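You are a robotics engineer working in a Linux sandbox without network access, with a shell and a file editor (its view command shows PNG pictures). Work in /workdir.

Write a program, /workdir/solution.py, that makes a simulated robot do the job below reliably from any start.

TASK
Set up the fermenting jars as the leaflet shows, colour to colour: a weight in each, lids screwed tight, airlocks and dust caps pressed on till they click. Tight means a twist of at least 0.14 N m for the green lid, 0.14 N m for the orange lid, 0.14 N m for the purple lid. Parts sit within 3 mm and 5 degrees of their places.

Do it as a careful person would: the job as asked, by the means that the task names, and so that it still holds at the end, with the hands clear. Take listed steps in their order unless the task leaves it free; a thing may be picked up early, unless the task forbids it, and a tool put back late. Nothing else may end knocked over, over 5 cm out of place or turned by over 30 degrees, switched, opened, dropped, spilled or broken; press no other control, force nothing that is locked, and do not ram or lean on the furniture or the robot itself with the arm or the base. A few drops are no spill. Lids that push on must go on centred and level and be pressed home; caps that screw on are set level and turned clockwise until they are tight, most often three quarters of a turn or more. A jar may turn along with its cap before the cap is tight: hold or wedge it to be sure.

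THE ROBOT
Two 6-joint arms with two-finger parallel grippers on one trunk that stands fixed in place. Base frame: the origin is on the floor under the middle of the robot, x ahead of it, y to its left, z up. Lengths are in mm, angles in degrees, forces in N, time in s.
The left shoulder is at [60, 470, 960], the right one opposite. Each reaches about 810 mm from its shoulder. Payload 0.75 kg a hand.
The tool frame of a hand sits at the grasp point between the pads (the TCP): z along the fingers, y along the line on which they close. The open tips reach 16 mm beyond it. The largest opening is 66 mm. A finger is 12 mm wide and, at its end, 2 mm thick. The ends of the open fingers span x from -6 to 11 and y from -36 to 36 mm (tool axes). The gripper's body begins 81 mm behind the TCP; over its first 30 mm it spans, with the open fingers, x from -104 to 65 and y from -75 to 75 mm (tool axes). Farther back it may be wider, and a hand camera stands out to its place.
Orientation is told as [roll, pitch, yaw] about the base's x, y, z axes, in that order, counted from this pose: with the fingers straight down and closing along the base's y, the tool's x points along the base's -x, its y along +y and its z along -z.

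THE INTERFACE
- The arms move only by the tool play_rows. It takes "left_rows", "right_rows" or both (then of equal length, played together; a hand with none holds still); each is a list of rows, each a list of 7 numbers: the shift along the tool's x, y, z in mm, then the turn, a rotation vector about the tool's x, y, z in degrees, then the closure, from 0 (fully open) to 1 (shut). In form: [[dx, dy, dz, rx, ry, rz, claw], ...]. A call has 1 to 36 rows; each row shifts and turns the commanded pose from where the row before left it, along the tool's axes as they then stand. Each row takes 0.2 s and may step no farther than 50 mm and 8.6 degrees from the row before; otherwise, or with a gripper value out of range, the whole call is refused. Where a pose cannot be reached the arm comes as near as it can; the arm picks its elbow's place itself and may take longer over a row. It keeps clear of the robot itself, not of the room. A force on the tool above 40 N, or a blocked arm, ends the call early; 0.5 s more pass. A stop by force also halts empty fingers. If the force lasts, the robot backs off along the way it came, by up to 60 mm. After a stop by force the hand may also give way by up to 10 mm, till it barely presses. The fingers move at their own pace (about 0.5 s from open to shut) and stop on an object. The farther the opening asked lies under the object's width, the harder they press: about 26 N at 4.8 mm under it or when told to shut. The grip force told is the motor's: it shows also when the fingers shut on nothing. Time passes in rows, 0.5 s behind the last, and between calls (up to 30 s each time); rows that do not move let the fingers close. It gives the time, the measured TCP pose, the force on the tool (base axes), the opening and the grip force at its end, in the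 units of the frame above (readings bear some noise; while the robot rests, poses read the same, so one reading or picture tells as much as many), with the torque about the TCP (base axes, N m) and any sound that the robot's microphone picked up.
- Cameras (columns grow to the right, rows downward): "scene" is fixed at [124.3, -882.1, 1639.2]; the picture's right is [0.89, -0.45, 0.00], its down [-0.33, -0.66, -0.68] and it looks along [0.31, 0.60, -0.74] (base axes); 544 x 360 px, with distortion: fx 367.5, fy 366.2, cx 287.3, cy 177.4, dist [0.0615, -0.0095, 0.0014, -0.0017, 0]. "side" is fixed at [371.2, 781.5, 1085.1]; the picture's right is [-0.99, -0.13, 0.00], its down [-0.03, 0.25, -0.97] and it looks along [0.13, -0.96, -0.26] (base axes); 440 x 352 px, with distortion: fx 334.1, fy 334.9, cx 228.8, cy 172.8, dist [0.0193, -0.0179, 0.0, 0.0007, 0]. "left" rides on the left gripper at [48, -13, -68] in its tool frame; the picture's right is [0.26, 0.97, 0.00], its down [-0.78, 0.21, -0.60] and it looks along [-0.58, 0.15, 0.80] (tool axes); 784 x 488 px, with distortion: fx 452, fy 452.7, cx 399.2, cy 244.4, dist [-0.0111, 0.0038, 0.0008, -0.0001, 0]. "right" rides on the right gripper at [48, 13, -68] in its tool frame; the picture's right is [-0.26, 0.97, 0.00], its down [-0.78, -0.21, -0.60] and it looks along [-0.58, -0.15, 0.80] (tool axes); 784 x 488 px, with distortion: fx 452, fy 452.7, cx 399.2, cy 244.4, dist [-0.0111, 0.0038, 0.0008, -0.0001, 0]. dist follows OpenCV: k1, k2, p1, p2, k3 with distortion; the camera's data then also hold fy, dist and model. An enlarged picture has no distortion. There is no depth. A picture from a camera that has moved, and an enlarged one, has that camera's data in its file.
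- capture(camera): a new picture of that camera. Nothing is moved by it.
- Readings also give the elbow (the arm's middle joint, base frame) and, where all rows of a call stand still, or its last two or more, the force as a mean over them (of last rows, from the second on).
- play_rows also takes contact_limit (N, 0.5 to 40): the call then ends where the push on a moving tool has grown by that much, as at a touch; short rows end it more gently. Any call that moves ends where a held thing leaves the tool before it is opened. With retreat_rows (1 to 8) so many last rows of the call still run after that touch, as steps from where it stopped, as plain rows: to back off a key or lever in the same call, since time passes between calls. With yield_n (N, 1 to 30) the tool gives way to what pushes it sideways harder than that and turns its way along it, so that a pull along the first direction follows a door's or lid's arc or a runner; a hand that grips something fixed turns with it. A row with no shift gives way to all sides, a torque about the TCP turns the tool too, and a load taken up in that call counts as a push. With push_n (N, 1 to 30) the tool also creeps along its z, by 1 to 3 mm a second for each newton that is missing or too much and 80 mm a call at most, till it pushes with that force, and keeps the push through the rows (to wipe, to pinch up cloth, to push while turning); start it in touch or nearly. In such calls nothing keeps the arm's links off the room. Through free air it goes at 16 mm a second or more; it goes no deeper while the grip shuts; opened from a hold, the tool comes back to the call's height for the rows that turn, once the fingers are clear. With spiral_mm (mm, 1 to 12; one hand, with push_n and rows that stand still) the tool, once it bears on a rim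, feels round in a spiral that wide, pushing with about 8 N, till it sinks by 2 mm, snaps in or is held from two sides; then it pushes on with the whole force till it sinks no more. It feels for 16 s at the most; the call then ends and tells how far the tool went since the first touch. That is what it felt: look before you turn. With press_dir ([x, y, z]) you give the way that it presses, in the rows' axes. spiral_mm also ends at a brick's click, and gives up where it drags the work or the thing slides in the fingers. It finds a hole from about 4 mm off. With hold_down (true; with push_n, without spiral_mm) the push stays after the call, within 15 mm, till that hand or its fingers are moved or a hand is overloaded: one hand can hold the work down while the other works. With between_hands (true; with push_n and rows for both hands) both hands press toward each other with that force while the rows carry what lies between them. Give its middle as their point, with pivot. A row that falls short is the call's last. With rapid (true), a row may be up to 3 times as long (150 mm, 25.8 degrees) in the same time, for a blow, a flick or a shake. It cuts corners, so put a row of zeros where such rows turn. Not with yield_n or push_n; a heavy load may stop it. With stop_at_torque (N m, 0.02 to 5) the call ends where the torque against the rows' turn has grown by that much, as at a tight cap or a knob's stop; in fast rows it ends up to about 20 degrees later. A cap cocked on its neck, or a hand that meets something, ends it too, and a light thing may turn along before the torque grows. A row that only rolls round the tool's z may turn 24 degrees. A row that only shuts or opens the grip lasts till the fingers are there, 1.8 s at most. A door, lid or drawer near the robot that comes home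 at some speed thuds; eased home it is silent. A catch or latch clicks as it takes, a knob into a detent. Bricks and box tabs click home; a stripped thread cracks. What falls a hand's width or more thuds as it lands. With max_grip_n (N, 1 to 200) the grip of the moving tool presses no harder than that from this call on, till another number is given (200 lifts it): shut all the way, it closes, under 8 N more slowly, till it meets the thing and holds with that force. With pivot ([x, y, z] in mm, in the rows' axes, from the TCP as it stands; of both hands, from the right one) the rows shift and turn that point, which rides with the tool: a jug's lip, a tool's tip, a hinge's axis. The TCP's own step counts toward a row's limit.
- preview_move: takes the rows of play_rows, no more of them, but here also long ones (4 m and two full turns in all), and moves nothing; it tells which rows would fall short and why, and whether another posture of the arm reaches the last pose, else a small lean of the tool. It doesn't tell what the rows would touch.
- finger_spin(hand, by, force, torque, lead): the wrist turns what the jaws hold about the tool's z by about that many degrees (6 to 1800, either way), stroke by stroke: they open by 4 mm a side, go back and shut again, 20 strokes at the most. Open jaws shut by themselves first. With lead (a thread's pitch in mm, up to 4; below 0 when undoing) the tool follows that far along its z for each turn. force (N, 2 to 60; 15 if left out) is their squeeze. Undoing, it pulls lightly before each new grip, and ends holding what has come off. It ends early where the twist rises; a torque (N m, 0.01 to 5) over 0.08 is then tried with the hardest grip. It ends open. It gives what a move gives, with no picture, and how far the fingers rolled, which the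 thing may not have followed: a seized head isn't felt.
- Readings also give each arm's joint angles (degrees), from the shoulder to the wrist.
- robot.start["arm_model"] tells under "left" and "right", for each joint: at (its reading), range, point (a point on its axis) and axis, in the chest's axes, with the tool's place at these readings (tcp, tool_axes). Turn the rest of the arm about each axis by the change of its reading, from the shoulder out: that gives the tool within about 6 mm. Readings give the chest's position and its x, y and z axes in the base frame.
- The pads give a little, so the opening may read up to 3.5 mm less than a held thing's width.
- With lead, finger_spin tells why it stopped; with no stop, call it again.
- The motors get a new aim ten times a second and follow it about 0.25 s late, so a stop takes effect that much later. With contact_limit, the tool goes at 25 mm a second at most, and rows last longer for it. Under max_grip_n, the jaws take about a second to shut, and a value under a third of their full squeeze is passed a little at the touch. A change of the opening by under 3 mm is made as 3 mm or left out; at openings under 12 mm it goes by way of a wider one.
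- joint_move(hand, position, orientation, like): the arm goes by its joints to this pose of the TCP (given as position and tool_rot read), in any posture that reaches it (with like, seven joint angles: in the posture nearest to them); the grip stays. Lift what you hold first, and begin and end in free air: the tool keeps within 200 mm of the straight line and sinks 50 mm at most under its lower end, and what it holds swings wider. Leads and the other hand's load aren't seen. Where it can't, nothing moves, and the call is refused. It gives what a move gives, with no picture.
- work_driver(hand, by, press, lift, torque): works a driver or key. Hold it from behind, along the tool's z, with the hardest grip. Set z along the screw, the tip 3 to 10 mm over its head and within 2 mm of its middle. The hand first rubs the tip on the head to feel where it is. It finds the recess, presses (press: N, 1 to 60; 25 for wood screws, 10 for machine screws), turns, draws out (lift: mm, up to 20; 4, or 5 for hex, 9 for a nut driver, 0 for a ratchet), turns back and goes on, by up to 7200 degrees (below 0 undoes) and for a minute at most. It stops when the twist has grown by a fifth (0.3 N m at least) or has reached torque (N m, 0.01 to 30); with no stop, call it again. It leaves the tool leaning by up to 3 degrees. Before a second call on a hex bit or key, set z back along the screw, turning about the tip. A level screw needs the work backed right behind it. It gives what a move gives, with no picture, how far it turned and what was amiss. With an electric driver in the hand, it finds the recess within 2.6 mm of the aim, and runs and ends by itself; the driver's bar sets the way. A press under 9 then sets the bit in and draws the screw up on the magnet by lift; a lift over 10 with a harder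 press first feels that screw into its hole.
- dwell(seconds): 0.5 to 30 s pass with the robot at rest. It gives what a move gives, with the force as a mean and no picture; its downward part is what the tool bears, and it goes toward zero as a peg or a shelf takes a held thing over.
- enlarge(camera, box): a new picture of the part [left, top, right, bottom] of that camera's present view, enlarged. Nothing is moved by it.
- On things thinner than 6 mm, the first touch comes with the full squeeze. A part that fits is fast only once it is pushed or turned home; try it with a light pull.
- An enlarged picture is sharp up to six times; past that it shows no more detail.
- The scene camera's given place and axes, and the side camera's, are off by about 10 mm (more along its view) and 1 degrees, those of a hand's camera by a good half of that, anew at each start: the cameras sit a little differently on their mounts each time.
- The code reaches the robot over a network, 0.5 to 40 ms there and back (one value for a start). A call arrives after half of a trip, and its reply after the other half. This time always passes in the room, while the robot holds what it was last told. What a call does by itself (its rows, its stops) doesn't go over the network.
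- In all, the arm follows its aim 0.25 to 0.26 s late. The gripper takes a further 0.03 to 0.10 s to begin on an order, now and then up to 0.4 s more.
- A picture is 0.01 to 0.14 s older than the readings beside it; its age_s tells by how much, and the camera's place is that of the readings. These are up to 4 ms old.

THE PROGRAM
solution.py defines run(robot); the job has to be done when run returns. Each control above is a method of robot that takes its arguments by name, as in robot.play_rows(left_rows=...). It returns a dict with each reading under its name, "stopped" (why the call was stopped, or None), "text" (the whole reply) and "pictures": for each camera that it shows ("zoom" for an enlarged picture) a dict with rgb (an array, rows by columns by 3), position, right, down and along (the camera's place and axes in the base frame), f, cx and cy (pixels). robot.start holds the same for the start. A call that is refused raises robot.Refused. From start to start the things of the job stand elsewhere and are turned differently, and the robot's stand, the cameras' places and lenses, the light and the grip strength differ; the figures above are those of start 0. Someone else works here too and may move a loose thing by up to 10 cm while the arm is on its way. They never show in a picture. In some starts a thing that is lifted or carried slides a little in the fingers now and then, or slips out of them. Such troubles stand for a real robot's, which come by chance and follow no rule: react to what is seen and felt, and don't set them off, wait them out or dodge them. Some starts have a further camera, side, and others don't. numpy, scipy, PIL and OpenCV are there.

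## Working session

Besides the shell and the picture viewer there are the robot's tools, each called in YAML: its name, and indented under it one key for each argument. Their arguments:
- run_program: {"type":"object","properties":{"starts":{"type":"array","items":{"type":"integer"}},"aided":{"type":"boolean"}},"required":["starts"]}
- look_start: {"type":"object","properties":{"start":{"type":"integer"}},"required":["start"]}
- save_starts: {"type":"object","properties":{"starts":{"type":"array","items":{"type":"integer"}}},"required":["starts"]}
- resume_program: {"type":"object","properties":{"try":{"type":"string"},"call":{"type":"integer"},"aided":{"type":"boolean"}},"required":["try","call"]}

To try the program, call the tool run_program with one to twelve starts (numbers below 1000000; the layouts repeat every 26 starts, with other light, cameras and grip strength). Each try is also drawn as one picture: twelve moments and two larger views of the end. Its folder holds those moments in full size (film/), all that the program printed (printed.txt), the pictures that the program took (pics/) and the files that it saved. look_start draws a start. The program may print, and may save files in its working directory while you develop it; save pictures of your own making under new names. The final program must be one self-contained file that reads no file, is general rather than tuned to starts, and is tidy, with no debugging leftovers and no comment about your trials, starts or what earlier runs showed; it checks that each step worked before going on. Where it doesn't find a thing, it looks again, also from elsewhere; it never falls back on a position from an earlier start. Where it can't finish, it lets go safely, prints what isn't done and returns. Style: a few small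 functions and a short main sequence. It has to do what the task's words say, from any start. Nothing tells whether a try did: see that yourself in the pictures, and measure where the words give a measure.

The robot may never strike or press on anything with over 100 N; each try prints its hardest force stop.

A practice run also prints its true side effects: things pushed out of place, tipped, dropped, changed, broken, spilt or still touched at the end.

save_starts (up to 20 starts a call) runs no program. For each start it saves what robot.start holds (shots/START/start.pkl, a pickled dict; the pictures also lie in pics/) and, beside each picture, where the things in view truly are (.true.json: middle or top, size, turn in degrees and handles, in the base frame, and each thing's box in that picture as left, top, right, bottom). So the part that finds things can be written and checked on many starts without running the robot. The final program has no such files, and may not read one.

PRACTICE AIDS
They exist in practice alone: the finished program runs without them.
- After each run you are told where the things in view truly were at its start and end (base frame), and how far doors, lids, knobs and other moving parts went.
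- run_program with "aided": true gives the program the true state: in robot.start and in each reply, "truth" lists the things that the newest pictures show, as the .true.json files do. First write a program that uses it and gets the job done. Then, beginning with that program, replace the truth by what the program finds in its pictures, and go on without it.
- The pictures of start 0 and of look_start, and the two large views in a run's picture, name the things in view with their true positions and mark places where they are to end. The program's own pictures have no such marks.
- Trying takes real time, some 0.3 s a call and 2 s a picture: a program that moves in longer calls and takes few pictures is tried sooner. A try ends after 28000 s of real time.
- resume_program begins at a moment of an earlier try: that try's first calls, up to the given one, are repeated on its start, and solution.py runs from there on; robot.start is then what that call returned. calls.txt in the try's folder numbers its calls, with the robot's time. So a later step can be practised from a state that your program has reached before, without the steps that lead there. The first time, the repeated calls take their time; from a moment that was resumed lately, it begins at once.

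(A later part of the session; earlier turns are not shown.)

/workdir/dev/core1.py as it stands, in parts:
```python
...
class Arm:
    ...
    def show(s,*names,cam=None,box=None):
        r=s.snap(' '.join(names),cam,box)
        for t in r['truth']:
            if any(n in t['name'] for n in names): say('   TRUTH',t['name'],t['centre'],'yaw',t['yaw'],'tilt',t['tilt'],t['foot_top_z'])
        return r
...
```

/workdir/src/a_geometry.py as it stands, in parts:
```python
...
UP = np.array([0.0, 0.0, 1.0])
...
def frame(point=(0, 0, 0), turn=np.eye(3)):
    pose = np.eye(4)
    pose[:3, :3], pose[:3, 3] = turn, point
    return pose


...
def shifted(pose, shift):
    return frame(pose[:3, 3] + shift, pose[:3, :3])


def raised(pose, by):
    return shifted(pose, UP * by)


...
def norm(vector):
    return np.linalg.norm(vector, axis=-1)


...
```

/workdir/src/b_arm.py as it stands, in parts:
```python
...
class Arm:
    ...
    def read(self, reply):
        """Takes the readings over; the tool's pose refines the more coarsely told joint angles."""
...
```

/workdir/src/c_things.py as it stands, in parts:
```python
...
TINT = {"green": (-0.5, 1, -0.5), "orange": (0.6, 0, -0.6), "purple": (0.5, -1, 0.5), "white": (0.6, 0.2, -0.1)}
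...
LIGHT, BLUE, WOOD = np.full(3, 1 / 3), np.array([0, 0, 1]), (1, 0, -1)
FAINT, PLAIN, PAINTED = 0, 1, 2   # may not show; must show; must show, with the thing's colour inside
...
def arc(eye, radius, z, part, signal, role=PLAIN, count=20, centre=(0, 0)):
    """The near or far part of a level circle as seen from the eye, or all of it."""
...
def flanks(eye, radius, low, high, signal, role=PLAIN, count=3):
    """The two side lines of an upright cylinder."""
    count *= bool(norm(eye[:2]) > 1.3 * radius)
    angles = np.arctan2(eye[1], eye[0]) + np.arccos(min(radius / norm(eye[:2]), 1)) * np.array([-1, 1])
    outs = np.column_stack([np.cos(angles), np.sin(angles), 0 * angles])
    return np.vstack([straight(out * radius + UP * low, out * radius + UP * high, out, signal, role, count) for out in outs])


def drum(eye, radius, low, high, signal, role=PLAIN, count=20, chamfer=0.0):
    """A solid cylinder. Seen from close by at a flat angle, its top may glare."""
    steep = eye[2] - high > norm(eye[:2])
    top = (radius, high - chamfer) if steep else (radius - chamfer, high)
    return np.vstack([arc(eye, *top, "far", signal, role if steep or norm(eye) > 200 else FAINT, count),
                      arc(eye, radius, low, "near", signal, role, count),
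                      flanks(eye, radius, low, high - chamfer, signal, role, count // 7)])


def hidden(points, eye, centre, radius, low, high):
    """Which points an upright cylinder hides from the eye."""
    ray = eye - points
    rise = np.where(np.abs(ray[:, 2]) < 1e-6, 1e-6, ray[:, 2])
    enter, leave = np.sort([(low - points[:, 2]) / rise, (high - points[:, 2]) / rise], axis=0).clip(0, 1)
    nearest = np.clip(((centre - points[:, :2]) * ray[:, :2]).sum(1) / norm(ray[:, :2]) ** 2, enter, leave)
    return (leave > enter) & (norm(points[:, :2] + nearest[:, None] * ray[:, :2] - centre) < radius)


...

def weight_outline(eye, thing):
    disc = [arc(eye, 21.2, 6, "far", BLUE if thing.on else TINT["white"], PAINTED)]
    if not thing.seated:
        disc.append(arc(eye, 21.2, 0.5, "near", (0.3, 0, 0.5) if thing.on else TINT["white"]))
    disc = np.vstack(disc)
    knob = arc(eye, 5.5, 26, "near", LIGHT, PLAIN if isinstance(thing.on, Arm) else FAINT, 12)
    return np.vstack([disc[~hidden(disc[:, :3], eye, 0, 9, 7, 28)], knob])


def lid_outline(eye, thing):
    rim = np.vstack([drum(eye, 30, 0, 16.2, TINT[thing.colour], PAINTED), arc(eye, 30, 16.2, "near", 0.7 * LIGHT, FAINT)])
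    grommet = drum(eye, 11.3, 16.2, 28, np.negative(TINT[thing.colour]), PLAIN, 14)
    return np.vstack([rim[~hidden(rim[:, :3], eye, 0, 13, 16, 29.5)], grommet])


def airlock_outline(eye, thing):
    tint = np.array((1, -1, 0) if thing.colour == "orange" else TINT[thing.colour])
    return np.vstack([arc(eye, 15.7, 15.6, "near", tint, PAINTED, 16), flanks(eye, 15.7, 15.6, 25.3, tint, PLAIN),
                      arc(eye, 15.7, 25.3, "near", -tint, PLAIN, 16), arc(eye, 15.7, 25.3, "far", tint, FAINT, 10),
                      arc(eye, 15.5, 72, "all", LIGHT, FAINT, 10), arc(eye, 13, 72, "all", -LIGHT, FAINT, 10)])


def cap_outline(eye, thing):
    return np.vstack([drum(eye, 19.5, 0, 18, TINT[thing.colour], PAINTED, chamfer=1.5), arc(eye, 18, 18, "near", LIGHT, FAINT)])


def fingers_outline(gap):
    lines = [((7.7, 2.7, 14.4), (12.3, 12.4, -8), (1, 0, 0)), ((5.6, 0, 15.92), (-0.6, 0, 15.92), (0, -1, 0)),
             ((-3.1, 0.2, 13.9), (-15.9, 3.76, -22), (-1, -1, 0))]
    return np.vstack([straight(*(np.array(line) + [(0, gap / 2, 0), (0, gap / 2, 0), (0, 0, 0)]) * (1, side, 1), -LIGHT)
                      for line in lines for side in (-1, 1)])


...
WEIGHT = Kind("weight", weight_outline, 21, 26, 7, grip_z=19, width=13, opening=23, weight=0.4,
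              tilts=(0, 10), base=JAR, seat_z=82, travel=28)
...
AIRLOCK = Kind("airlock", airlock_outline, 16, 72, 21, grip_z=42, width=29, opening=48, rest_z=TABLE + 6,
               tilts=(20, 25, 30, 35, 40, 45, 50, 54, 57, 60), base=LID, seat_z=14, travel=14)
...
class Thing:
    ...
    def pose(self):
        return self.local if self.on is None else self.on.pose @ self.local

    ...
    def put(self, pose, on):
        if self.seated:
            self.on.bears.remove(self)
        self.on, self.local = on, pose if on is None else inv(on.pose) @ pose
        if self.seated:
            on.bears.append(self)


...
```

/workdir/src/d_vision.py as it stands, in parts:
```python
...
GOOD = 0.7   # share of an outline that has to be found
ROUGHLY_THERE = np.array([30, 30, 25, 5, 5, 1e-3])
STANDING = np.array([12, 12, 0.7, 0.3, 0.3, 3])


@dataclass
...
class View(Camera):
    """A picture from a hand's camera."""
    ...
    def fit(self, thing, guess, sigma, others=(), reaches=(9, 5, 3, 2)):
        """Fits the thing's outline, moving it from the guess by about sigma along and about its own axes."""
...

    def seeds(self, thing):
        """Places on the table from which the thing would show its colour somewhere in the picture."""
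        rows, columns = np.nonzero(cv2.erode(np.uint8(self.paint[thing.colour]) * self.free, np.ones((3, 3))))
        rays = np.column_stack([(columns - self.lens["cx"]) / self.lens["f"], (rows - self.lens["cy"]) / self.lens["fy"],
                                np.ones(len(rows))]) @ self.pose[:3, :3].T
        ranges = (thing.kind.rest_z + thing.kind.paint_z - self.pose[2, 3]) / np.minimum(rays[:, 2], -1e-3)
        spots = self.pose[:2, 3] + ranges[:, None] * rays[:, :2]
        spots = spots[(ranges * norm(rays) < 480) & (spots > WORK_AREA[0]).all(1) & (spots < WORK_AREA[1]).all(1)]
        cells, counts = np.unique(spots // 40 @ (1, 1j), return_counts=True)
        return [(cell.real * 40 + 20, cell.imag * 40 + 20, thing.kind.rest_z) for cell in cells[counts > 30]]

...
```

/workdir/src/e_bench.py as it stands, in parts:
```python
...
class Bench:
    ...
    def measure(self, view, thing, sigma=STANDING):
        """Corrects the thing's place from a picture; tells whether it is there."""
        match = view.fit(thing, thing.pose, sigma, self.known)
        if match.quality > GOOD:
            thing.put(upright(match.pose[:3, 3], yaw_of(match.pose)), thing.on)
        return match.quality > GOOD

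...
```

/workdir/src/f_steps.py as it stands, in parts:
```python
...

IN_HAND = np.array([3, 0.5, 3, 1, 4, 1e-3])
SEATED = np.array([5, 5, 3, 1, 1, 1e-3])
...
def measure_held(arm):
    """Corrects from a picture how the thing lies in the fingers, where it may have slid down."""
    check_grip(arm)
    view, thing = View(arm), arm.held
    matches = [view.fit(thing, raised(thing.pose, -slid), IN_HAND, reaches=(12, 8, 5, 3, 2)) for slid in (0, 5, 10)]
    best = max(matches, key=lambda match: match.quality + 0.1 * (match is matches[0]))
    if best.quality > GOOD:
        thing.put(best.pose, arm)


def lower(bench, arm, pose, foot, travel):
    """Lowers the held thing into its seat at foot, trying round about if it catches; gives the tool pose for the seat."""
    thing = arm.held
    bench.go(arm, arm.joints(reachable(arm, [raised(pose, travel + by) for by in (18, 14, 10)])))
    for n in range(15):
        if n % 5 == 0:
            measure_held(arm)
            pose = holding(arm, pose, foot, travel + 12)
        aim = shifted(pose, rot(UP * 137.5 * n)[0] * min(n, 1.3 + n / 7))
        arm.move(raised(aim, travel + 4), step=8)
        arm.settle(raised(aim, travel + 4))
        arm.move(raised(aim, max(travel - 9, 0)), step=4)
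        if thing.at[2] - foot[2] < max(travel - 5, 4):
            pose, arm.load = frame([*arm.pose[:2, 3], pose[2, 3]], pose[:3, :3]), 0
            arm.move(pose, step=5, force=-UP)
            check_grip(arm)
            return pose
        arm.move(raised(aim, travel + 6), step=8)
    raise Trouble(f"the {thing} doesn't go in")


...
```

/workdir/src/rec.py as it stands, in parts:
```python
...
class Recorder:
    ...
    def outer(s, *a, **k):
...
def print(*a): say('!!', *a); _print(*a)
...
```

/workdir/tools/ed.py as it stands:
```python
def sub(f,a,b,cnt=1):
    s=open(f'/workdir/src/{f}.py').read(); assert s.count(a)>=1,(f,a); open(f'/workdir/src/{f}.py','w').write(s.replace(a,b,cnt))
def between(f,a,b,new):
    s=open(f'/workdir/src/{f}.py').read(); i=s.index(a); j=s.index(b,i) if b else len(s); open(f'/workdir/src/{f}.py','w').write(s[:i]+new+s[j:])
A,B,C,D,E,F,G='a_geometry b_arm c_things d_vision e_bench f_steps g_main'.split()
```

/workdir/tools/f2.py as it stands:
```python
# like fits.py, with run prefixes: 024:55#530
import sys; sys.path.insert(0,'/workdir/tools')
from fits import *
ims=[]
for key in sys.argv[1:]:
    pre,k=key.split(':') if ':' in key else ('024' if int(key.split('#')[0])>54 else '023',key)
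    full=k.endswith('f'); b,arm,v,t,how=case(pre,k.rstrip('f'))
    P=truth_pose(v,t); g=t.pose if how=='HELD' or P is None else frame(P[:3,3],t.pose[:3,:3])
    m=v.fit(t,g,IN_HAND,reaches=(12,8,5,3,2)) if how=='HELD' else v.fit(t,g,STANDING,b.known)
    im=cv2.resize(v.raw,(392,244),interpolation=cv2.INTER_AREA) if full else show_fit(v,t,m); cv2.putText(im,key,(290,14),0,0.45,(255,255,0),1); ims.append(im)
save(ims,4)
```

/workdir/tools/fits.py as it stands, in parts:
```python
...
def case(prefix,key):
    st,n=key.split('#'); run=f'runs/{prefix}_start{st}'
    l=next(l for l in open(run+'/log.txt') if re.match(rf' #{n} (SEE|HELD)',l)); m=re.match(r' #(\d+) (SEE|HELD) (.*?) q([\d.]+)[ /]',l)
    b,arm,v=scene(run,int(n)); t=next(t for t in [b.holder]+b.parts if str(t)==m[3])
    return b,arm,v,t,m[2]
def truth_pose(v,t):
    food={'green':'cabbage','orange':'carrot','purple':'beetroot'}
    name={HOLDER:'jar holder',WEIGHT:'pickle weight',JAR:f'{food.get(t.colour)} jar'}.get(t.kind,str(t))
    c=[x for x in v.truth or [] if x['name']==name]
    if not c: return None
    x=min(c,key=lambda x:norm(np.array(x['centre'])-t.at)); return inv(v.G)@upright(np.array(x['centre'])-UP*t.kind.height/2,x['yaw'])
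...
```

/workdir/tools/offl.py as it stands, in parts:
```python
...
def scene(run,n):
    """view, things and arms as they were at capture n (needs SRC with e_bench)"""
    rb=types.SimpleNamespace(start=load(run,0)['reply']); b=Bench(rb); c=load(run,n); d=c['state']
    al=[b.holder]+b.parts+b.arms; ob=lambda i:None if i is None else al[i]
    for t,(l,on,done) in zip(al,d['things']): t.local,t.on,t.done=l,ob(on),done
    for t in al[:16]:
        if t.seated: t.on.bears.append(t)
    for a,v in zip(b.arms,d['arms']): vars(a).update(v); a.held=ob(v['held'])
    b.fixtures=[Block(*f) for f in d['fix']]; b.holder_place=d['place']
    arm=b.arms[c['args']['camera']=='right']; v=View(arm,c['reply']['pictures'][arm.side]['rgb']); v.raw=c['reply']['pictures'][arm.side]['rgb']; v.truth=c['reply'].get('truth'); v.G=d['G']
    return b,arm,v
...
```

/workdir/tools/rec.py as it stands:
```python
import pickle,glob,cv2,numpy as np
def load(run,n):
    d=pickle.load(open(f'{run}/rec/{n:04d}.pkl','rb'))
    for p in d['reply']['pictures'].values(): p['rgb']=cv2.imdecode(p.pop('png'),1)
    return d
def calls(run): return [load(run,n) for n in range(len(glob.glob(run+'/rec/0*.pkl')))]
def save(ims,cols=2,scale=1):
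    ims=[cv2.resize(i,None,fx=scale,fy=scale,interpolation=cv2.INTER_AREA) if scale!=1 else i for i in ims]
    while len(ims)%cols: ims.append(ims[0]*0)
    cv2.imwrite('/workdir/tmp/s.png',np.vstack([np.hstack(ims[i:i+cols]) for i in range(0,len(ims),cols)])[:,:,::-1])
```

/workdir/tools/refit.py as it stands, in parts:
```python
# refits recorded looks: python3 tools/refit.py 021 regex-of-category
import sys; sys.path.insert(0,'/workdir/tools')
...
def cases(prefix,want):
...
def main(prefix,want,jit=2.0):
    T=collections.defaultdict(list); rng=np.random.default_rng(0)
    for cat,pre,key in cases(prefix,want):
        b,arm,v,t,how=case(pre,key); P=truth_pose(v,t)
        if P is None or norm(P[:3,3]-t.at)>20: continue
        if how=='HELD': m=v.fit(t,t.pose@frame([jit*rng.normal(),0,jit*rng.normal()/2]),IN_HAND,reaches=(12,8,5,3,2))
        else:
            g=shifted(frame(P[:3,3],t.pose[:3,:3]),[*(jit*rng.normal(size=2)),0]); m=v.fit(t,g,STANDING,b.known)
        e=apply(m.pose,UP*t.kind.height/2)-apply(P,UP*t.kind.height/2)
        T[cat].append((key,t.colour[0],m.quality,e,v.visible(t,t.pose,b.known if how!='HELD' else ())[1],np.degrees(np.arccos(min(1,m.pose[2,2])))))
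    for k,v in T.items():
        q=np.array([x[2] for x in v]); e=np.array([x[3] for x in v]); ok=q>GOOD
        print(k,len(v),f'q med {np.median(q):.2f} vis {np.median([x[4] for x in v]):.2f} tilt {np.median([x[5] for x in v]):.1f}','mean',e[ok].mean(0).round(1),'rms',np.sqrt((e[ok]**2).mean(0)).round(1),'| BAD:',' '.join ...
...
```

View /workdir/tmp/s.png

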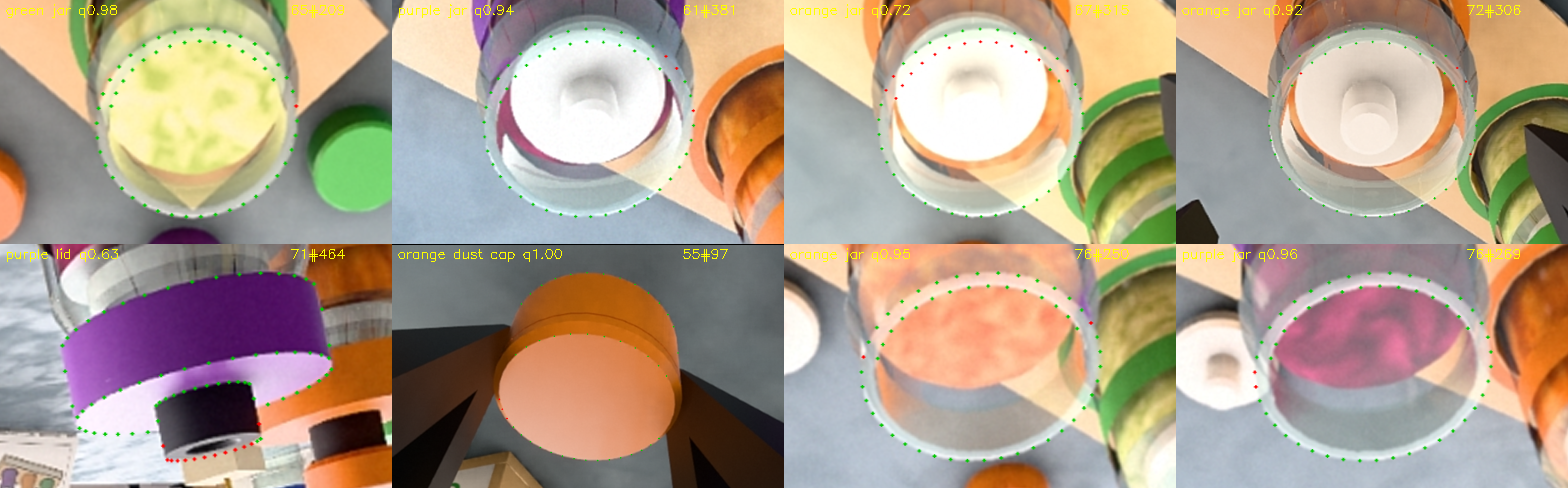

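```bash
cd /workdir && python3 - <<'E'
import sys; sys.path.insert(0,'tools')
from ed import *
between(C,'def drum(','def hidden(','''def drum(eye, thing, radius, low, high, signal, role, count=20, chamfer=0.0):
    """A solid cylinder. Off the table it is seen at flat angles, at which its top may glare."""
    steep = eye[2] - high > norm(eye[:2])
    top = (radius, high - chamfer) if steep else (radius - chamfer, high)
    return np.vstack([arc(eye, *top, "far", signal, FAINT if thing.on and not steep else role, count),
                      arc(eye, radius, low, "near", signal, role, count),
                      flanks(eye, radius, low, high - chamfer, signal, role, count // 7)])


''')
between(C,'def weight_outline(','def fingers_outline(','''def weight_outline(eye, thing):
    held = isinstance(thing.on, Arm)
    disc = [arc(eye, 21.2, 6, "far", BLUE if thing.on else TINT["white"], PAINTED)]
    if not thing.seated:
        disc.append(arc(eye, 21.2, 0.5, "near", (0.3, 0, 0.5) if held else TINT["white"], FAINT if held else PLAIN))
    disc = np.vstack(disc)
    knob = arc(eye, 5.5, 26, "near", LIGHT, PLAIN if held else FAINT, 12)
    return np.vstack([disc[~hidden(disc[:, :3], eye, 0, 9, 7, 28)], knob])


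def lid_outline(eye, thing):
    tint = np.array(TINT[thing.colour])
    rim = np.vstack([drum(eye, thing, 30, 0, 16.2, tint, PAINTED), arc(eye, 30, 16.2, "near", 0.7 * LIGHT, FAINT)])
    return np.vstack([rim[~hidden(rim[:, :3], eye, 0, 13, 16, 29.5)], drum(eye, thing, 11.3, 16.2, 28, -tint, PLAIN, 14)])


def airlock_outline(eye, thing):
    """On its lid, the collar hardly stands out, so the clear rim has to show."""
    tint = np.array((1, -1, 0) if thing.colour == "orange" else TINT[thing.colour])
    foot, side, rim = (FAINT, FAINT, PLAIN) if thing.seated else (PAINTED, PLAIN, FAINT)
    return np.vstack([arc(eye, 15.7, 15.6, "near", tint, foot, 16), flanks(eye, 15.7, 15.6, 25.3, tint, side),
                      arc(eye, 15.7, 25.3, "near", -tint, PLAIN, 16), arc(eye, 15.7, 25.3, "far", tint, FAINT, 10),
                      arc(eye, 15.5, 72, "all", LIGHT, rim, 10), arc(eye, 13, 72, "all", -LIGHT, FAINT, 10)])


def cap_outline(eye, thing):
    return np.vstack([drum(eye, thing, 19.5, 0, 18, TINT[thing.colour], PAINTED, chamfer=1.5),
                      arc(eye, 18, 18, "near", LIGHT, FAINT)])


''')
sub(D,'''    def seeds(self, thing):''','''    def best_fit(self, thing, shifts, sigma, others=()):
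        """The first sure fit from the thing's supposed place moved by each of the shifts, or else the best one."""
        matches = []
        for shift in shifts:
            matches.append(self.fit(thing, shifted(thing.pose, shift), sigma, others))
            if matches[-1].quality > 0.9:
                break
        return max(matches, key=lambda match: match.quality + 0.1 * (match is matches[0]))

    def seeds(self, thing):''')
sub(E,'''        match = view.fit(thing, thing.pose, sigma, self.known)
        if match.quality''','''        match = view.best_fit(thing, AROUND, sigma, self.known)
        if match.quality''')
sub(D,'''STANDING = np.array([12, 12, 0.7, 0.3, 0.3, 3])
''','''STANDING = np.array([12, 12, 0.7, 0.3, 0.3, 3])
AROUND = [(0, 0, 0), (4, 0, 0), (-4, 0, 0), (0, 4, 0), (0, -4, 0)]
''')
between(F,'''    view, thing = View(arm), arm.held''','def lower(','''    thing = arm.held
    slides = np.arange(0, thing.kind.height - thing.kind.grip_z + 8, 4)
    match = View(arm).best_fit(thing, np.outer(slides, -UP), IN_HAND)
    if match.quality > GOOD:
        thing.put(match.pose, arm)


''')
sub(F,'IN_HAND = np.array([3, 0.5, 3, 1, 4, 1e-3])','IN_HAND = np.array([3, 0.5, 3, 0.5, 1, 1e-3])')
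s=open('tools/refit.py').read()
s=s.replace('''        if how=='HELD': m=v.fit(t,t.pose@frame([jit*rng.normal(),0,jit*rng.normal()/2]),IN_HAND,reaches=(12,8,5,3,2))
''','''        if how=='HELD':
            t.put(t.pose@frame([jit*rng.normal()/2,0,jit*rng.normal()/2]),t.on); m=v.best_fit(t,np.outer(np.arange(0,t.kind.height-t.kind.grip_z+8,4),-UP),IN_HAND)
''').replace("m=v.fit(t,g,STANDING,b.known)","t.put(g,t.on); m=v.best_fit(t,AROUND,STANDING,b.known)").replace("norm(P[:3,3]-t.at)>20","norm(P[:3,3]-t.at)>(40 if how=='HELD' else 12)")
open('tools/refit.py','w').write(s)
E
nproc; (python3 tools/refit.py '02[34]' 'fitted' > tmp/r1.txt & python3 tools/refit.py '02[34]' 'held' > tmp/r2.txt & python3 tools/refit.py '02[34]' 'table' > tmp/r3.txt; wait); cat tmp/r[123].txt
```

```text
2
jar fitted jar 55 q med 0.91 vis 0.79 tilt 0.1 mean [-0.   0.2 -0.3] rms [0.7 0.8 0.6] | BAD: 29#206g:0.74 55#149p:0.95/3mm
jar fitted weight 54 q med 0.96 vis 1.00 tilt 0.1 mean [-0.3 -0.2  0.5] rms [0.5 0.5 0.6] | BAD: 
weight fitted weight 60 q med 1.00 vis 0.85 tilt 0.2 mean [-0.1 -0.   0.5] rms [0.5 0.5 0.5] | BAD: 29#232w:0.58 29#235w:0.71 33#271w:0.67 50#224w:0.67 50#247w:0.62 55#216w:0.60 57#198w:0.50/3mm 65#225w:0.70 69#241w:0.70
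jar fitted lid 54 q med 0.95 vis 1.00 tilt 0.1 mean [-0.3 -0.2  0.5] rms [0.5 0.5 0.6] | BAD: 67#315o:0.72
lid fitted lid 54 q med 1.00 vis 1.00 tilt 0.0 mean [-0.2 -0.5  0.1] rms [0.4 0.8 0.3] | BAD: 
lid fitted airlock 71 q med 1.00 vis 0.83 tilt 0.1 mean [-0.3 -0.   0.3] rms [0.7 0.4 0.5] | BAD: 
airlock fitted dust 94 q med 0.81 vis 1.00 tilt 0.3 mean [0.  0.6 0.3] rms [1.1 0.9 0.8] | BAD: 1#534o:0.97/3mm 12#509o:0.79/2mm 12#512o:0.84/3mm 21#474p:0.73 21#499o:0.79/2mm 21#502o:0.64 21#534g:0.79/2mm 29#553p:0.73/3mm 33#543o:0.67 33#549o:0.73 50#536o:0.72 6#512p:0.73 55#506p:0.79/4mm 55#613o:0.81/2mm 55#616o:0.94/2mm 61#529o:0.72 61#532o:0.56 61#535o:0.58 63#531p:0.70 65#507p:0.79/2mm 65#529o:0.73 69#506p:0.73 71#528o:0.67 71#550g:0.73 72#507p:0.70 72#529o:0.66 72#532o:0.69 72#535o:0.64 72#556g:0.69 76#526p:0.73 76#577g:0.70
weight held  82 q med 1.00 vis 0.46 tilt 0.5 mean [ 0.3  0.4 -0.5] rms [0.7 0.7 1. ] | BAD: 12#183w:0.77/3mm 29#225w:0.50/3mm 29#270w:0.55 44#63w:1.00/2mm 50#217w:0.75/2mm 55#64w:0.00 55#80w:0.00 55#209w:0.62/15mm 55#231w:0.39/12mm 55#253w:0.00 57#63w:0.00 57#189w:0.25/14mm 60#63w:0.73/3mm 67#205w:0.80/3mm 69#63w:0.00 69#213w:0.00/6mm 69#232w:0.00 69#256w:0.00 71#192w:0.75/5mm 74#386w:0.75/4mm
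lid held  62 q med 0.98 vis 0.87 tilt 0.3 mean [0.  0.  0.1] rms [0.5 0.5 0.5] | BAD: 
jar held  61 q med 0.91 vis 0.60 tilt 0.5 mean [ 0.3 -0.2 -0.5] rms [0.8 0.8 0.8] | BAD: 55#140p:0.86/2mm 61#114p:0.96/2mm 74#158g:0.71/3mm
airlock held  56 q med 0.90 vis 1.00 tilt 0.6 mean [-0.5 -0.3  0.7] rms [1.  0.7 1.1] | BAD: 21#436o:0.83/5mm 29#516o:1.00/3mm 33#460g:0.72/3mm 50#477o:0.97/6mm 67#440g:0.93/2mm 69#445g:1.00/4mm 71#486p:1.00/2mm
cap held  91 q med 1.00 vis 0.83 tilt 0.3 mean [ 0.4 -0.2 -0.4] rms [1.  0.7 0.8] | BAD: 21#484p:1.00/3mm 55#97o:0.50/4mm 55#517p:1.00/3mm 55#632o:1.00/2mm 55#713o:1.00/2mm 55#831o:1.00/2mm 61#517p:1.00/3mm 69#517p:1.00/2mm 76#598g:0.00/6mm
weight table  82 q med 0.96 vis 0.87 tilt 0.1 mean [-0.1  0.2  0.3] rms [0.7 0.6 0.4] | BAD: 
lid table  61 q med 1.00 vis 1.00 tilt 0.0 mean [ 0.3 -0.1 -0. ] rms [0.6 0.5 0.4] | BAD: 
holder table  174 q med 1.00 vis 0.53 tilt 0.2 mean [-0.1  0.1 -0.1] rms [0.6 0.7 0.5] | BAD: 29#149o:0.98/2mm 29#162o:0.98/2mm 29#587o:1.00/3mm 44#133o:1.00/3mm 55#173o:1.00/2mm
jar table  60 q med 0.95 vis 0.77 tilt 0.2 mean [-0.   0.2  0. ] rms [0.8 0.7 0.4] | BAD: 21#133o:1.00/2mm 44#141p:0.95/2mm 55#132p:0.87/2mm
airlock table  55 q med 0.91 vis 1.00 tilt 0.4 mean [-0.2  0.3  0.7] rms [0.8 0.5 0.9] | BAD: 33#452g:0.94/3mm 50#492p:0.74 67#432g:1.00/2mm 69#437g:1.00/2mm
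cap table  80 q med 1.00 vis 1.00 tilt 0.0 mean [ 0.4 -0.3 -0.2] rms [0.7 0.9 0.4] | BAD: 6#516p:1.00/2mm 55#510p:1.00/3mm 61#562g:0.62 63#535p:1.00/2mm 65#511p:1.00/3mm
```

```bash
cd /workdir && rm -f tmp/s.png; python3 tools/f2.py 29#232 50#247 55#216 57#198 61#532 72#535 21#474 63#531 21#436 50#477 69#445 76#598
```

```text
(no output)
```

View /workdir/tmp/s.png

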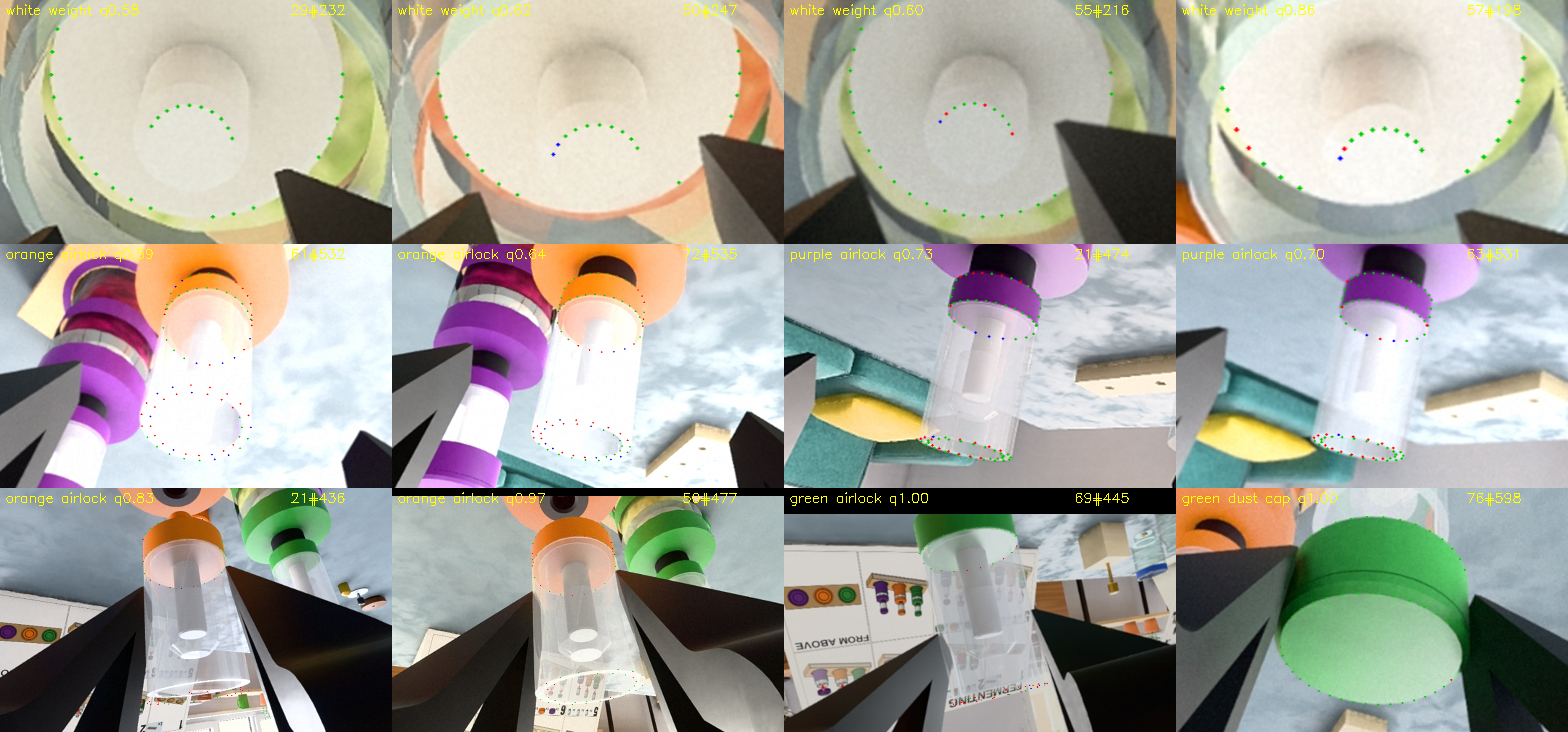

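```bash
cd /workdir && grep -h 'HELD.*airlock' runs/02[34]*/log.txt | sed -E 's/ +/ /g; s/\[ /[/g; s/\| target//; s/HELD //; s/airlock //' | awk '{print}' | cut -c1-120 | grep -v 'tilt0 .*tilt0' | head -40; grep -h 'HELD.*airlock' runs/023_start{21,50}/log.txt | sed -E 's/ +/ /g' | cut -c1-150
```

```text
 #451 green q0.83/0.83/0.13 d[-0.1 1.4 -0.5 1. 0.2 -0. ] ERR[-1.2 -0.8 0.2] tilt1  ERR[-0.1 -0.3 -0.3] tilt0
 #494 purple q0.87/0.66/0.13 d[-0.1 -0. -0.7 -0.1 0.2 0. ] ERR[-0.2 -0.4 0.1] tilt1  ERR[-0.2 0.2 0.1] tilt0
 #429 green q0.88/0.16/0.17 d[1.8 1.4 0.3 -0.1 -1.1 0. ] ERR[0.2 -0.2 1. ] tilt1  ERR[-0.3 0.1 0.5] tilt0
 #474 purple q0.94/0.88/0.03 d[0.9 -0.4 0.2 -0.9 -0.5 0. ] ERR[-0.2 0. 0.3] tilt1  ERR[-1.3 -0.1 0.5] tilt0
 #414 green q0.83/0.30/0.20 d[0.5 -0.1 -0. -0.2 -0.7 -0. ] ERR[-0.9 -0.5 0.8] tilt1  ERR[-0.5 -0.9 0.8] tilt0
 #482 orange q0.80/0.37/0.00 d[-0.1 0.5 0.8 0.1 0.3 -0. ] ERR[0.7 -0.1 1.7] tilt1  ERR[0.5 0.4 1.4] tilt0
 #456 green q0.80/0.83/0.27 d[1.4 0.8 -0.4 0. -1.6 -0. ] ERR[-0.8 -0.2 0.4] tilt1  ERR[-0.6 0.5 -0. ] tilt0
 #446 green q1.00/0.00/0.00 d[-0.8 -0.4 1.3 0. 0.4 0. ] ERR[-2.1 -1.1 1.1] tilt1  ERR[-0.7 -0.3 -0.4] tilt0
 #471 orange q0.83/0.40/0.17 d[0.5 0.5 -0.1 0.8 -0.2 0. ] ERR[-1. -0.3 0.4] tilt1  ERR[-0.7 -0.1 -0.1] tilt0
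 #498 purple q0.94/0.41/0.16 d[0.1 -0.1 0.1 -0. 0.5 -0. ] ERR[-1.4 0.6 -0.2] tilt1  ERR[-0.7 0.1 -0.3] tilt0
 #448 green q0.80/0.77/0.15 d[0.8 1.8 -0.8 0.6 -0.6 0. ] ERR[-1.1 -0.3 0.5] tilt1  ERR[0. 0.3 0. ] tilt0
 #492 purple q0.87/0.24/0.18 d[1.7 2.1 -0.3 0.2 -0.5 0. ] ERR[-0.3 -0.7 0.4] tilt1  ERR[-0.1 -0.3 0.2] tilt0
 #422 green q0.80/0.47/0.20 d[1.5 1.2 -0.2 0.4 -1.2 0. ] ERR[-0.7 0. 0.9] tilt1  ERR[0.1 -0.3 -0.1] tilt0
 #443 orange q0.97/0.47/0.10 d[0.6 1.2 -0.6 0.9 -0.6 -0. ] ERR[0.1 -0.3 1. ] tilt1  ERR[-0.5 0.3 0.8] tilt0
 #464 purple q0.87/0.87/0.23 d[0.9 0.9 -0.8 0.4 -0.6 -0. ] ERR[-0.7 -0.4 1.3] tilt1  ERR[-0. -0.4 0.4] tilt0
 #494 purple q0.84/0.38/0.00 d[-1.7 0.1 0.7 0.3 0.6 -0. ] ERR[0.9 0.3 1.2] tilt2  ERR[0.5 -0.4 -0.1] tilt0
 #473 green q0.87/0.33/0.12 d[0.8 1.9 0. 0.9 0. -0. ] ERR[0.1 0.6 0.5] tilt1  ERR[-0.5 0.9 -0. ] tilt0
 #446 green q0.77/0.77/0.27 d[1.1 0.6 -0.6 -0.2 -0.9 0. ] ERR[-1.4 -1. 0.7] tilt2  ERR[-1.3 -0. 0.5] tilt0
 #440 green q0.93/0.93/0.00 d[1.6 1.1 0.1 0.7 -0.6 0. ] ERR[-1.9 -0.4 0.5] tilt1  ERR[-0. 0.4 0.2] tilt0
 #465 orange q0.91/0.31/0.00 d[-1.5 -0. 1.6 0.1 1.2 -0. ] ERR[-2.1 -0.4 0.7] tilt1  ERR[-1.1 0.1 0.5] tilt0
 #492 purple q1.00/0.33/0.00 d[-0.7 -1. 0.7 -0.7 0.4 0. ] ERR[-1.1 -0.4 0.2] tilt1  ERR[-0.8 0.5 -0.2] tilt0
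 #466 orange q0.83/0.27/0.27 d[0.9 0.2 -0.2 -0.2 -0.6 0. ] ERR[-0.5 -1. 1. ] tilt1  ERR[-0.9 -0.4 0.9] tilt0
 #492 purple q0.94/0.59/0.14 d[-0.5 -1.5 -0.1 -1.4 0.5 -0. ] ERR[-0.4 -1.7 0.3] tilt1  ERR[-0.3 0.1 0.2] tilt0
 #446 green q0.81/0.09/0.10 d[-0.6 -0.4 2.4 -0.6 1.4 0. ] ERR[-1.1 -0. -0.3] tilt1  ERR[-0. 0.1 -0.9] tilt0
 #414 HELD green airlock q0.83/0.30/0.20 d[ 0.5 -0.1 -0. -0.2 -0.7 -0. ] ERR[-0.9 -0.5 0.8] tilt1 | target ERR[-0.5 -0.9 0.8] tilt0
 #436 HELD orange airlock q0.87/0.40/0.17 d[-1.8 -1. 2.2 -0.3 0.9 0. ] ERR[-2.1 -2. 3.4] tilt0 | target ERR[-0.6 -0.3 0.8] tilt0
 #460 HELD purple airlock q0.93/0.20/0.10 d[ 1.2 0.7 0.8 0.3 -0. -0. ] ERR[ 0. -0.5 0.3] tilt0 | target ERR[ 0.1 -1. 0.5] tilt0
 #456 HELD green airlock q0.80/0.83/0.27 d[ 1.4 0.8 -0.4 0. -1.6 -0. ] ERR[-0.8 -0.2 0.4] tilt1 | target ERR[-0.6 0.5 -0. ] tilt0
 #477 HELD orange airlock q1.00/0.43/0.07 d[ 0.4 0.4 -0.8 0.3 -0.3 0. ] ERR[-1.2 -0.4 0.5] tilt0 | target ERR[-0.5 0.4 0.2] tilt0
 #499 HELD purple airlock q0.87/0.33/0.20 d[ 1.2 1.2 -0.4 0.6 -0.8 0. ] ERR[-0.9 -0.3 0.1] tilt0 | target ERR[-0.3 0.1 0.2] tilt0
```

```bash
cd /workdir && python3 - <<'E'
import sys; sys.path.insert(0,'tools')
from ed import *
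between(C,'def weight_outline(','def lid_outline(','''def weight_outline(eye, thing):
    disc = [arc(eye, 21.2, 6, "far", *((BLUE, PLAIN) if thing.on else (TINT["white"], PAINTED)))]
    if not thing.seated:
        disc.append(arc(eye, 21.2, 0.5, "near", (0.3, 0, 0.5) if thing.on else TINT["white"]))
    disc = np.vstack(disc)
    knob = arc(eye, 5.5, 26, "near", LIGHT, PLAIN if isinstance(thing.on, Arm) else FAINT, 12)
    return np.vstack([disc[~hidden(disc[:, :3], eye, 0, 9, 7, 28)], knob])


''')
between(C,'def airlock_outline(','def cap_outline(','''def airlock_outline(eye, thing):
    tint = np.array((1, -1, 0) if thing.colour == "orange" else TINT[thing.colour])
    parts = [arc(eye, 15.7, 25.3, "near", -tint, PLAIN, 16), arc(eye, 15.7, 25.3, "far", tint, FAINT, 10),
             arc(eye, 15.5, 72, "all", LIGHT, FAINT, 10), arc(eye, 13, 72, "all", -LIGHT, FAINT, 10)]
    if not thing.seated:
        return np.vstack([*parts, arc(eye, 15.7, 15.6, "near", tint, PAINTED, 16), flanks(eye, 15.7, 15.6, 25.3, tint)])
    lid = lid_outline(eye + UP * AIRLOCK.seat_z, thing)   # against which the collar doesn't show
    lid[:, 2] -= AIRLOCK.seat_z
    return np.vstack([*parts, lid[~hidden(lid[:, :3], eye, 0, 17, 15, 72)]])


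''')
E
(python3 tools/refit.py '02[34]' '(weight|airlock) fitted' > tmp/r1.txt & python3 tools/refit.py '02[34]' 'weight held' > tmp/r2.txt; wait); cat tmp/r[12].txt
```

```text
weight fitted weight 60 q med 1.00 vis 0.82 tilt 0.2 mean [-0.1  0.   0.5] rms [0.5 0.5 0.5] | BAD: 29#235w:0.71
airlock fitted dust 94 q med 1.00 vis 0.63 tilt 0.3 mean [-0.   0.5  0.2] rms [1.1 0.8 0.7] | BAD: 1#534o:1.00/3mm 12#509o:0.97/2mm 12#512o:0.96/2mm 29#553p:0.94/3mm 55#506p:0.94/4mm 65#507p:0.96/2mm
weight held  82 q med 0.96 vis 0.64 tilt 0.4 mean [ 0.4  0.3 -0.2] rms [0.7 0.8 1.5] | BAD: 1#219w:0.63 12#183w:0.72 33#87w:1.00/2mm 33#225w:0.58/5mm 50#217w:0.62 6#205w:0.65 57#189w:0.70/7mm 61#63w:0.52 61#179w:0.65 63#63w:0.85/2mm 63#212w:0.79/5mm 65#218w:0.68 67#205w:0.75/6mm 69#213w:0.75/5mm 71#192w:0.76/7mm 74#386w:0.79/6mm
```

```bash
cd /workdir && python3 - <<'E'
import sys; sys.path.insert(0,'tools')
from ed import *
between(C,'def weight_outline(','def lid_outline(','''def weight_outline(eye, thing):
    if thing.on is None:
        disc = np.vstack([arc(eye, 21.2, z, part, TINT["white"], role) for z, part, role in ((6, "far", PAINTED), (0.5, "near", PLAIN))])
    else:
        disc = arc(eye, 21.2, 6, "far" if thing.seated else "all", BLUE, PLAIN if thing.seated else FAINT)
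    knob = arc(eye, 5.5, 26, "near", LIGHT, PLAIN if isinstance(thing.on, Arm) else FAINT, 20)
    return np.vstack([disc[~hidden(disc[:, :3], eye, 0, 9, 7, 28)], knob])


''')
E
python3 tools/refit.py '02[34]' 'weight held' & 
cp -r src tmp/src2; wait; sed -i 's/"far" if thing.seated else "all", BLUE, PLAIN if thing.seated else FAINT)/"far", BLUE, PLAIN)/' src/c_things.py;  python3 tools/refit.py '02[34]' 'weight held'; rm -rf tmp/src2
```

```text
weight held  82 q med 1.00 vis 0.81 tilt 0.5 mean [-0.4 -0.3  0.6] rms [1.1 0.8 1.1] | BAD: 12#223w:1.00/4mm 21#201w:1.00/3mm 29#249w:1.00/2mm 29#270w:1.00/3mm 33#87w:1.00/2mm 33#264w:1.00/2mm 50#240w:1.00/3mm 50#263w:1.00/2mm 55#64w:0.00 55#80w:0.00 55#209w:0.00/3mm 55#231w:0.00 55#253w:0.00 57#63w:0.25/9mm 57#189w:0.40/12mm 57#212w:0.21/8mm 61#63w:1.00/4mm 61#205w:1.00/2mm 65#237w:1.00/3mm 67#245w:1.00/3mm 69#63w:0.12/6mm 69#213w:0.00/6mm 69#232w:0.00 69#256w:0.18/7mm 74#405w:1.00/2mm 76#259w:1.00/3mm 76#278w:1.00/5mm
weight held  82 q med 1.00 vis 0.55 tilt 0.3 mean [-0.5 -0.3  0.3] rms [0.8 0.6 1.8] | BAD: 12#63w:1.00/3mm 33#87w:1.00/2mm 44#63w:1.00/2mm 44#93w:1.00/3mm 55#64w:0.56/15mm 55#80w:0.71/14mm 55#209w:0.69/15mm 55#231w:0.50/13mm 55#253w:0.33/11mm 60#63w:1.00/2mm 69#63w:0.62/15mm 69#232w:0.57/13mm 69#256w:0.62/13mm
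```

```bash
cd /workdir && cat > tools/wh.py <<'E'
import sys; sys.path.insert(0,'/workdir/tools')
from refit import *
import fits, offl
CS=[]
for cat,pre,key in cases('02[34]','weight held'):
    b,arm,v,t,how=case(pre,key); P=truth_pose(v,t)
    if P is not None: CS.append((key,v,t,P))
def variant(near_sig,near_role,knob_part,knob_n,top_role=None):
    def o(eye,thing):
        disc=[arc(eye,21.2,6,'far',BLUE,PLAIN),arc(eye,21.2,0.5,'near',near_sig,near_role)]
        if top_role is not None: disc.append(arc(eye,21.2,5.5,'near',LIGHT,top_role))
        disc=np.vstack(disc); knob=arc(eye,5.5,26,knob_part,LIGHT,PLAIN,knob_n)
        return np.vstack([disc[~hidden(disc[:,:3],eye,0,9,7,28)],knob])
    return o
def test(name,o,sigma,reaches):
    WEIGHT.outline=o; E=[];bad=[]
    for key,v,t,P in CS:
        ms=[]
        for s in (0,4,8,12):
            ms.append(v.fit(t,raised(t.pose,-s),np.array(sigma),(),reaches))
            if ms[-1].quality>.9: break
        m=max(ms,key=lambda m:m.quality+.1*(m is ms[0])); pose=m.pose if m.quality>GOOD else t.pose
        e=pose[:3,3]-P[:3,3]; E.append(e)
        if norm(e)>2.5 or m.quality<=GOOD: bad.append(f'{key}:{m.quality:.2f}/{norm(e[:2]):.0f},{e[2]:.0f}')
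    E=np.array(E); print(name,'mean',E.mean(0).round(1),'rms',np.sqrt((E**2).mean(0)).round(2),len(bad),' '.join(bad))
S=[3,.5,3,.5,1,1e-3]
E=np.array([t.at-P[:3,3] for _,_,t,P in CS]); print('no fit',E.mean(0),np.sqrt((E**2).mean(0)))
test('base',variant((.3,0,.5),PLAIN,'near',12),S,(9,5,3,2))
test('short',variant((.3,0,.5),PLAIN,'near',12),S,(5,3,2))
test('blue',variant((0,0,1),PLAIN,'near',12),S,(9,5,3,2))
test('allknob',variant((.3,0,.5),PLAIN,'all',14),S,(9,5,3,2))
test('allknob short',variant((.3,0,.5),PLAIN,'all',14),S,(6,4,2))
test('top',variant((.3,0,.5),PLAIN,'all',14,FAINT),S,(9,5,3,2))
test('top faint',variant((.2,-.3,.8),FAINT,'all',14,FAINT),S,(9,5,3,2))
E
python3 tools/wh.py
```

```text
no fit [0.07 0.19 0.38] [0.67 0.67 1.28]
base mean [ 0.4  0.3 -0.1] rms [0.76 0.68 1.37] 13 1#219:0.67/1,0 12#183:0.68/1,5 21#182:0.52/1,-0 50#217:0.62/1,0 6#205:0.65/1,0 57#189:0.67/1,-1 61#63:0.52/3,0 61#179:0.69/1,0 65#218:0.78/2,-4 67#205:0.65/1,1 69#213:0.69/0,7 71#192:0.72/3,-4 74#386:0.67/1,-0
short mean [ 0.4  0.3 -0. ] rms [0.72 0.6  1.03] 11 1#219:0.67/1,0 12#183:0.72/1,4 21#182:0.70/1,-0 50#217:0.67/1,0 6#205:0.61/1,0 57#189:0.42/1,-1 61#63:0.52/3,0 61#179:0.65/1,0 63#212:0.79/1,5 65#218:0.65/0,0 74#386:0.62/1,-0
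blue mean [ 0.4  0.3 -0.2] rms [0.74 0.64 0.93] 4 21#182:0.64/1,-0 57#189:0.68/1,-1 61#63:0.48/3,0 74#386:0.75/3,-4
allknob mean [0.3 0.2 0.3] rms [0.72 0.59 1.23] 14 12#183:0.44/1,5 44#78:0.68/1,-0 50#78:0.68/1,0 50#217:0.53/1,0 6#205:0.62/1,0 6#245:0.68/0,-0 55#209:0.88/2,2 61#63:0.68/3,0 63#212:0.63/1,7 63#234:0.68/1,1 65#218:0.54/0,0 67#205:0.55/1,1 71#192:0.50/1,-0 74#386:0.54/1,-0
allknob short mean [0.3 0.3 0.3] rms [0.73 0.6  1.23] 15 12#183:0.44/1,5 21#182:0.59/1,-0 44#78:0.68/1,-0 50#78:0.68/1,0 50#217:0.50/1,0 6#205:0.49/1,0 6#245:0.68/0,-0 55#209:0.94/2,2 61#63:0.69/3,0 63#212:0.66/1,7 65#218:0.49/0,0 67#63:0.68/1,0 67#205:0.53/1,1 71#192:0.53/1,-0 74#386:0.56/1,-0
top mean [0.3 0.3 0.2] rms [0.74 0.59 1.28] 18 1#219:0.70/1,0 12#183:0.54/1,5 50#78:0.63/1,0 50#217:0.51/1,0 6#205:0.63/1,0 6#245:0.68/0,-0 55#209:0.56/1,0 57#189:0.46/1,-1 61#63:0.69/3,0 61#179:0.68/1,0 63#212:0.68/1,7 63#234:0.68/1,1 65#218:0.54/0,0 67#205:0.56/1,1 69#213:0.82/0,3 71#192:0.56/1,-0 72#79:0.86/2,-2 74#386:0.47/1,-0
top faint mean [0.3 0.3 0.1] rms [0.81 0.65 1.17] 39 12#183:0.62/1,5 12#203:0.68/0,0 44#63:0.65/1,-1 44#78:0.54/1,-0 50#63:0.68/1,1 50#78:0.54/1,0 50#217:0.62/1,0 6#205:0.62/1,0 6#226:0.60/1,-0 6#245:0.54/0,-0 55#64:0.00/1,-0 55#80:0.20/1,0 55#209:0.00/1,0 55#231:0.00/1,1 55#253:0.00/1,-1 57#63:0.62/1,-0 57#189:0.58/1,-1 57#212:0.67/0,1 57#231:0.67/0,1 60#63:1.00/2,2 61#63:0.86/4,-1 63#212:0.66/1,7 63#234:0.52/1,1 65#63:0.65/0,-1 65#218:0.62/0,0 65#256:0.62/1,-0 67#63:0.64/1,0 67#205:0.62/1,1 67#226:0.67/1,0 69#63:0.00/1,0 69#232:0.11/1,1 69#256:0.15/0,1 71#63:0.65/1,-1 71#192:0.63/1,-0 71#214:0.64/1,0 71#233:0.59/0,0 72#79:0.86/2,-2 74#386:0.58/1,-0 74#427:0.62/0,0
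```

```bash
cd /workdir && python3 - <<'E'
import sys; sys.path.insert(0,'tools')
from ed import *
between(C,'def weight_outline(','def lid_outline(','''def weight_outline(eye, thing):
    signal = BLUE if thing.on else TINT["white"]
    disc = arc(eye, 21.2, 6, "far", signal, PLAIN if thing.on else PAINTED)
    if not thing.seated:
        disc = np.vstack([disc, arc(eye, 21.2, 0.5, "near", signal)])
    knob = arc(eye, 5.5, 26, "near", LIGHT, PLAIN if isinstance(thing.on, Arm) else FAINT, 12)
    return np.vstack([disc[~hidden(disc[:, :3], eye, 0, 9, 7, 28)], knob])


''')
E
rm -f tmp/s.png; python3 - <<'E'
import sys; sys.path.insert(0,'/workdir/tools')
from offl import *
run='runs/023_start44'; ims=[]
for n in range(175,260):
    c=load(run,n)
    if c['name']!='capture': continue
    t=[t for t in c['reply'].get('truth',[]) if t['name']=='carrot jar']
    if t and len(ims)<8:
        t=t[0]; s=c['args']['camera']; bx=t['boxes'][s] if 'boxes' in t else t.get('box')
        if len(ims)==0: print(t)
        im=c['reply']['pictures'][s]['rgb'].copy(); cv2.putText(im,str(n),(5,25),0,1,(255,0,0),2); ims.append(cv2.resize(im,(392,244),interpolation=cv2.INTER_AREA))
save(ims,4)
E
```

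```text
{'name': 'carrot jar', 'centre': [609.0, 168.0, 770.0], 'size': [60.0, 60.0, 110.0], 'yaw': -71.0, 'tilt': 90, 'foot_top_z': [732.0, 808.0]}
```

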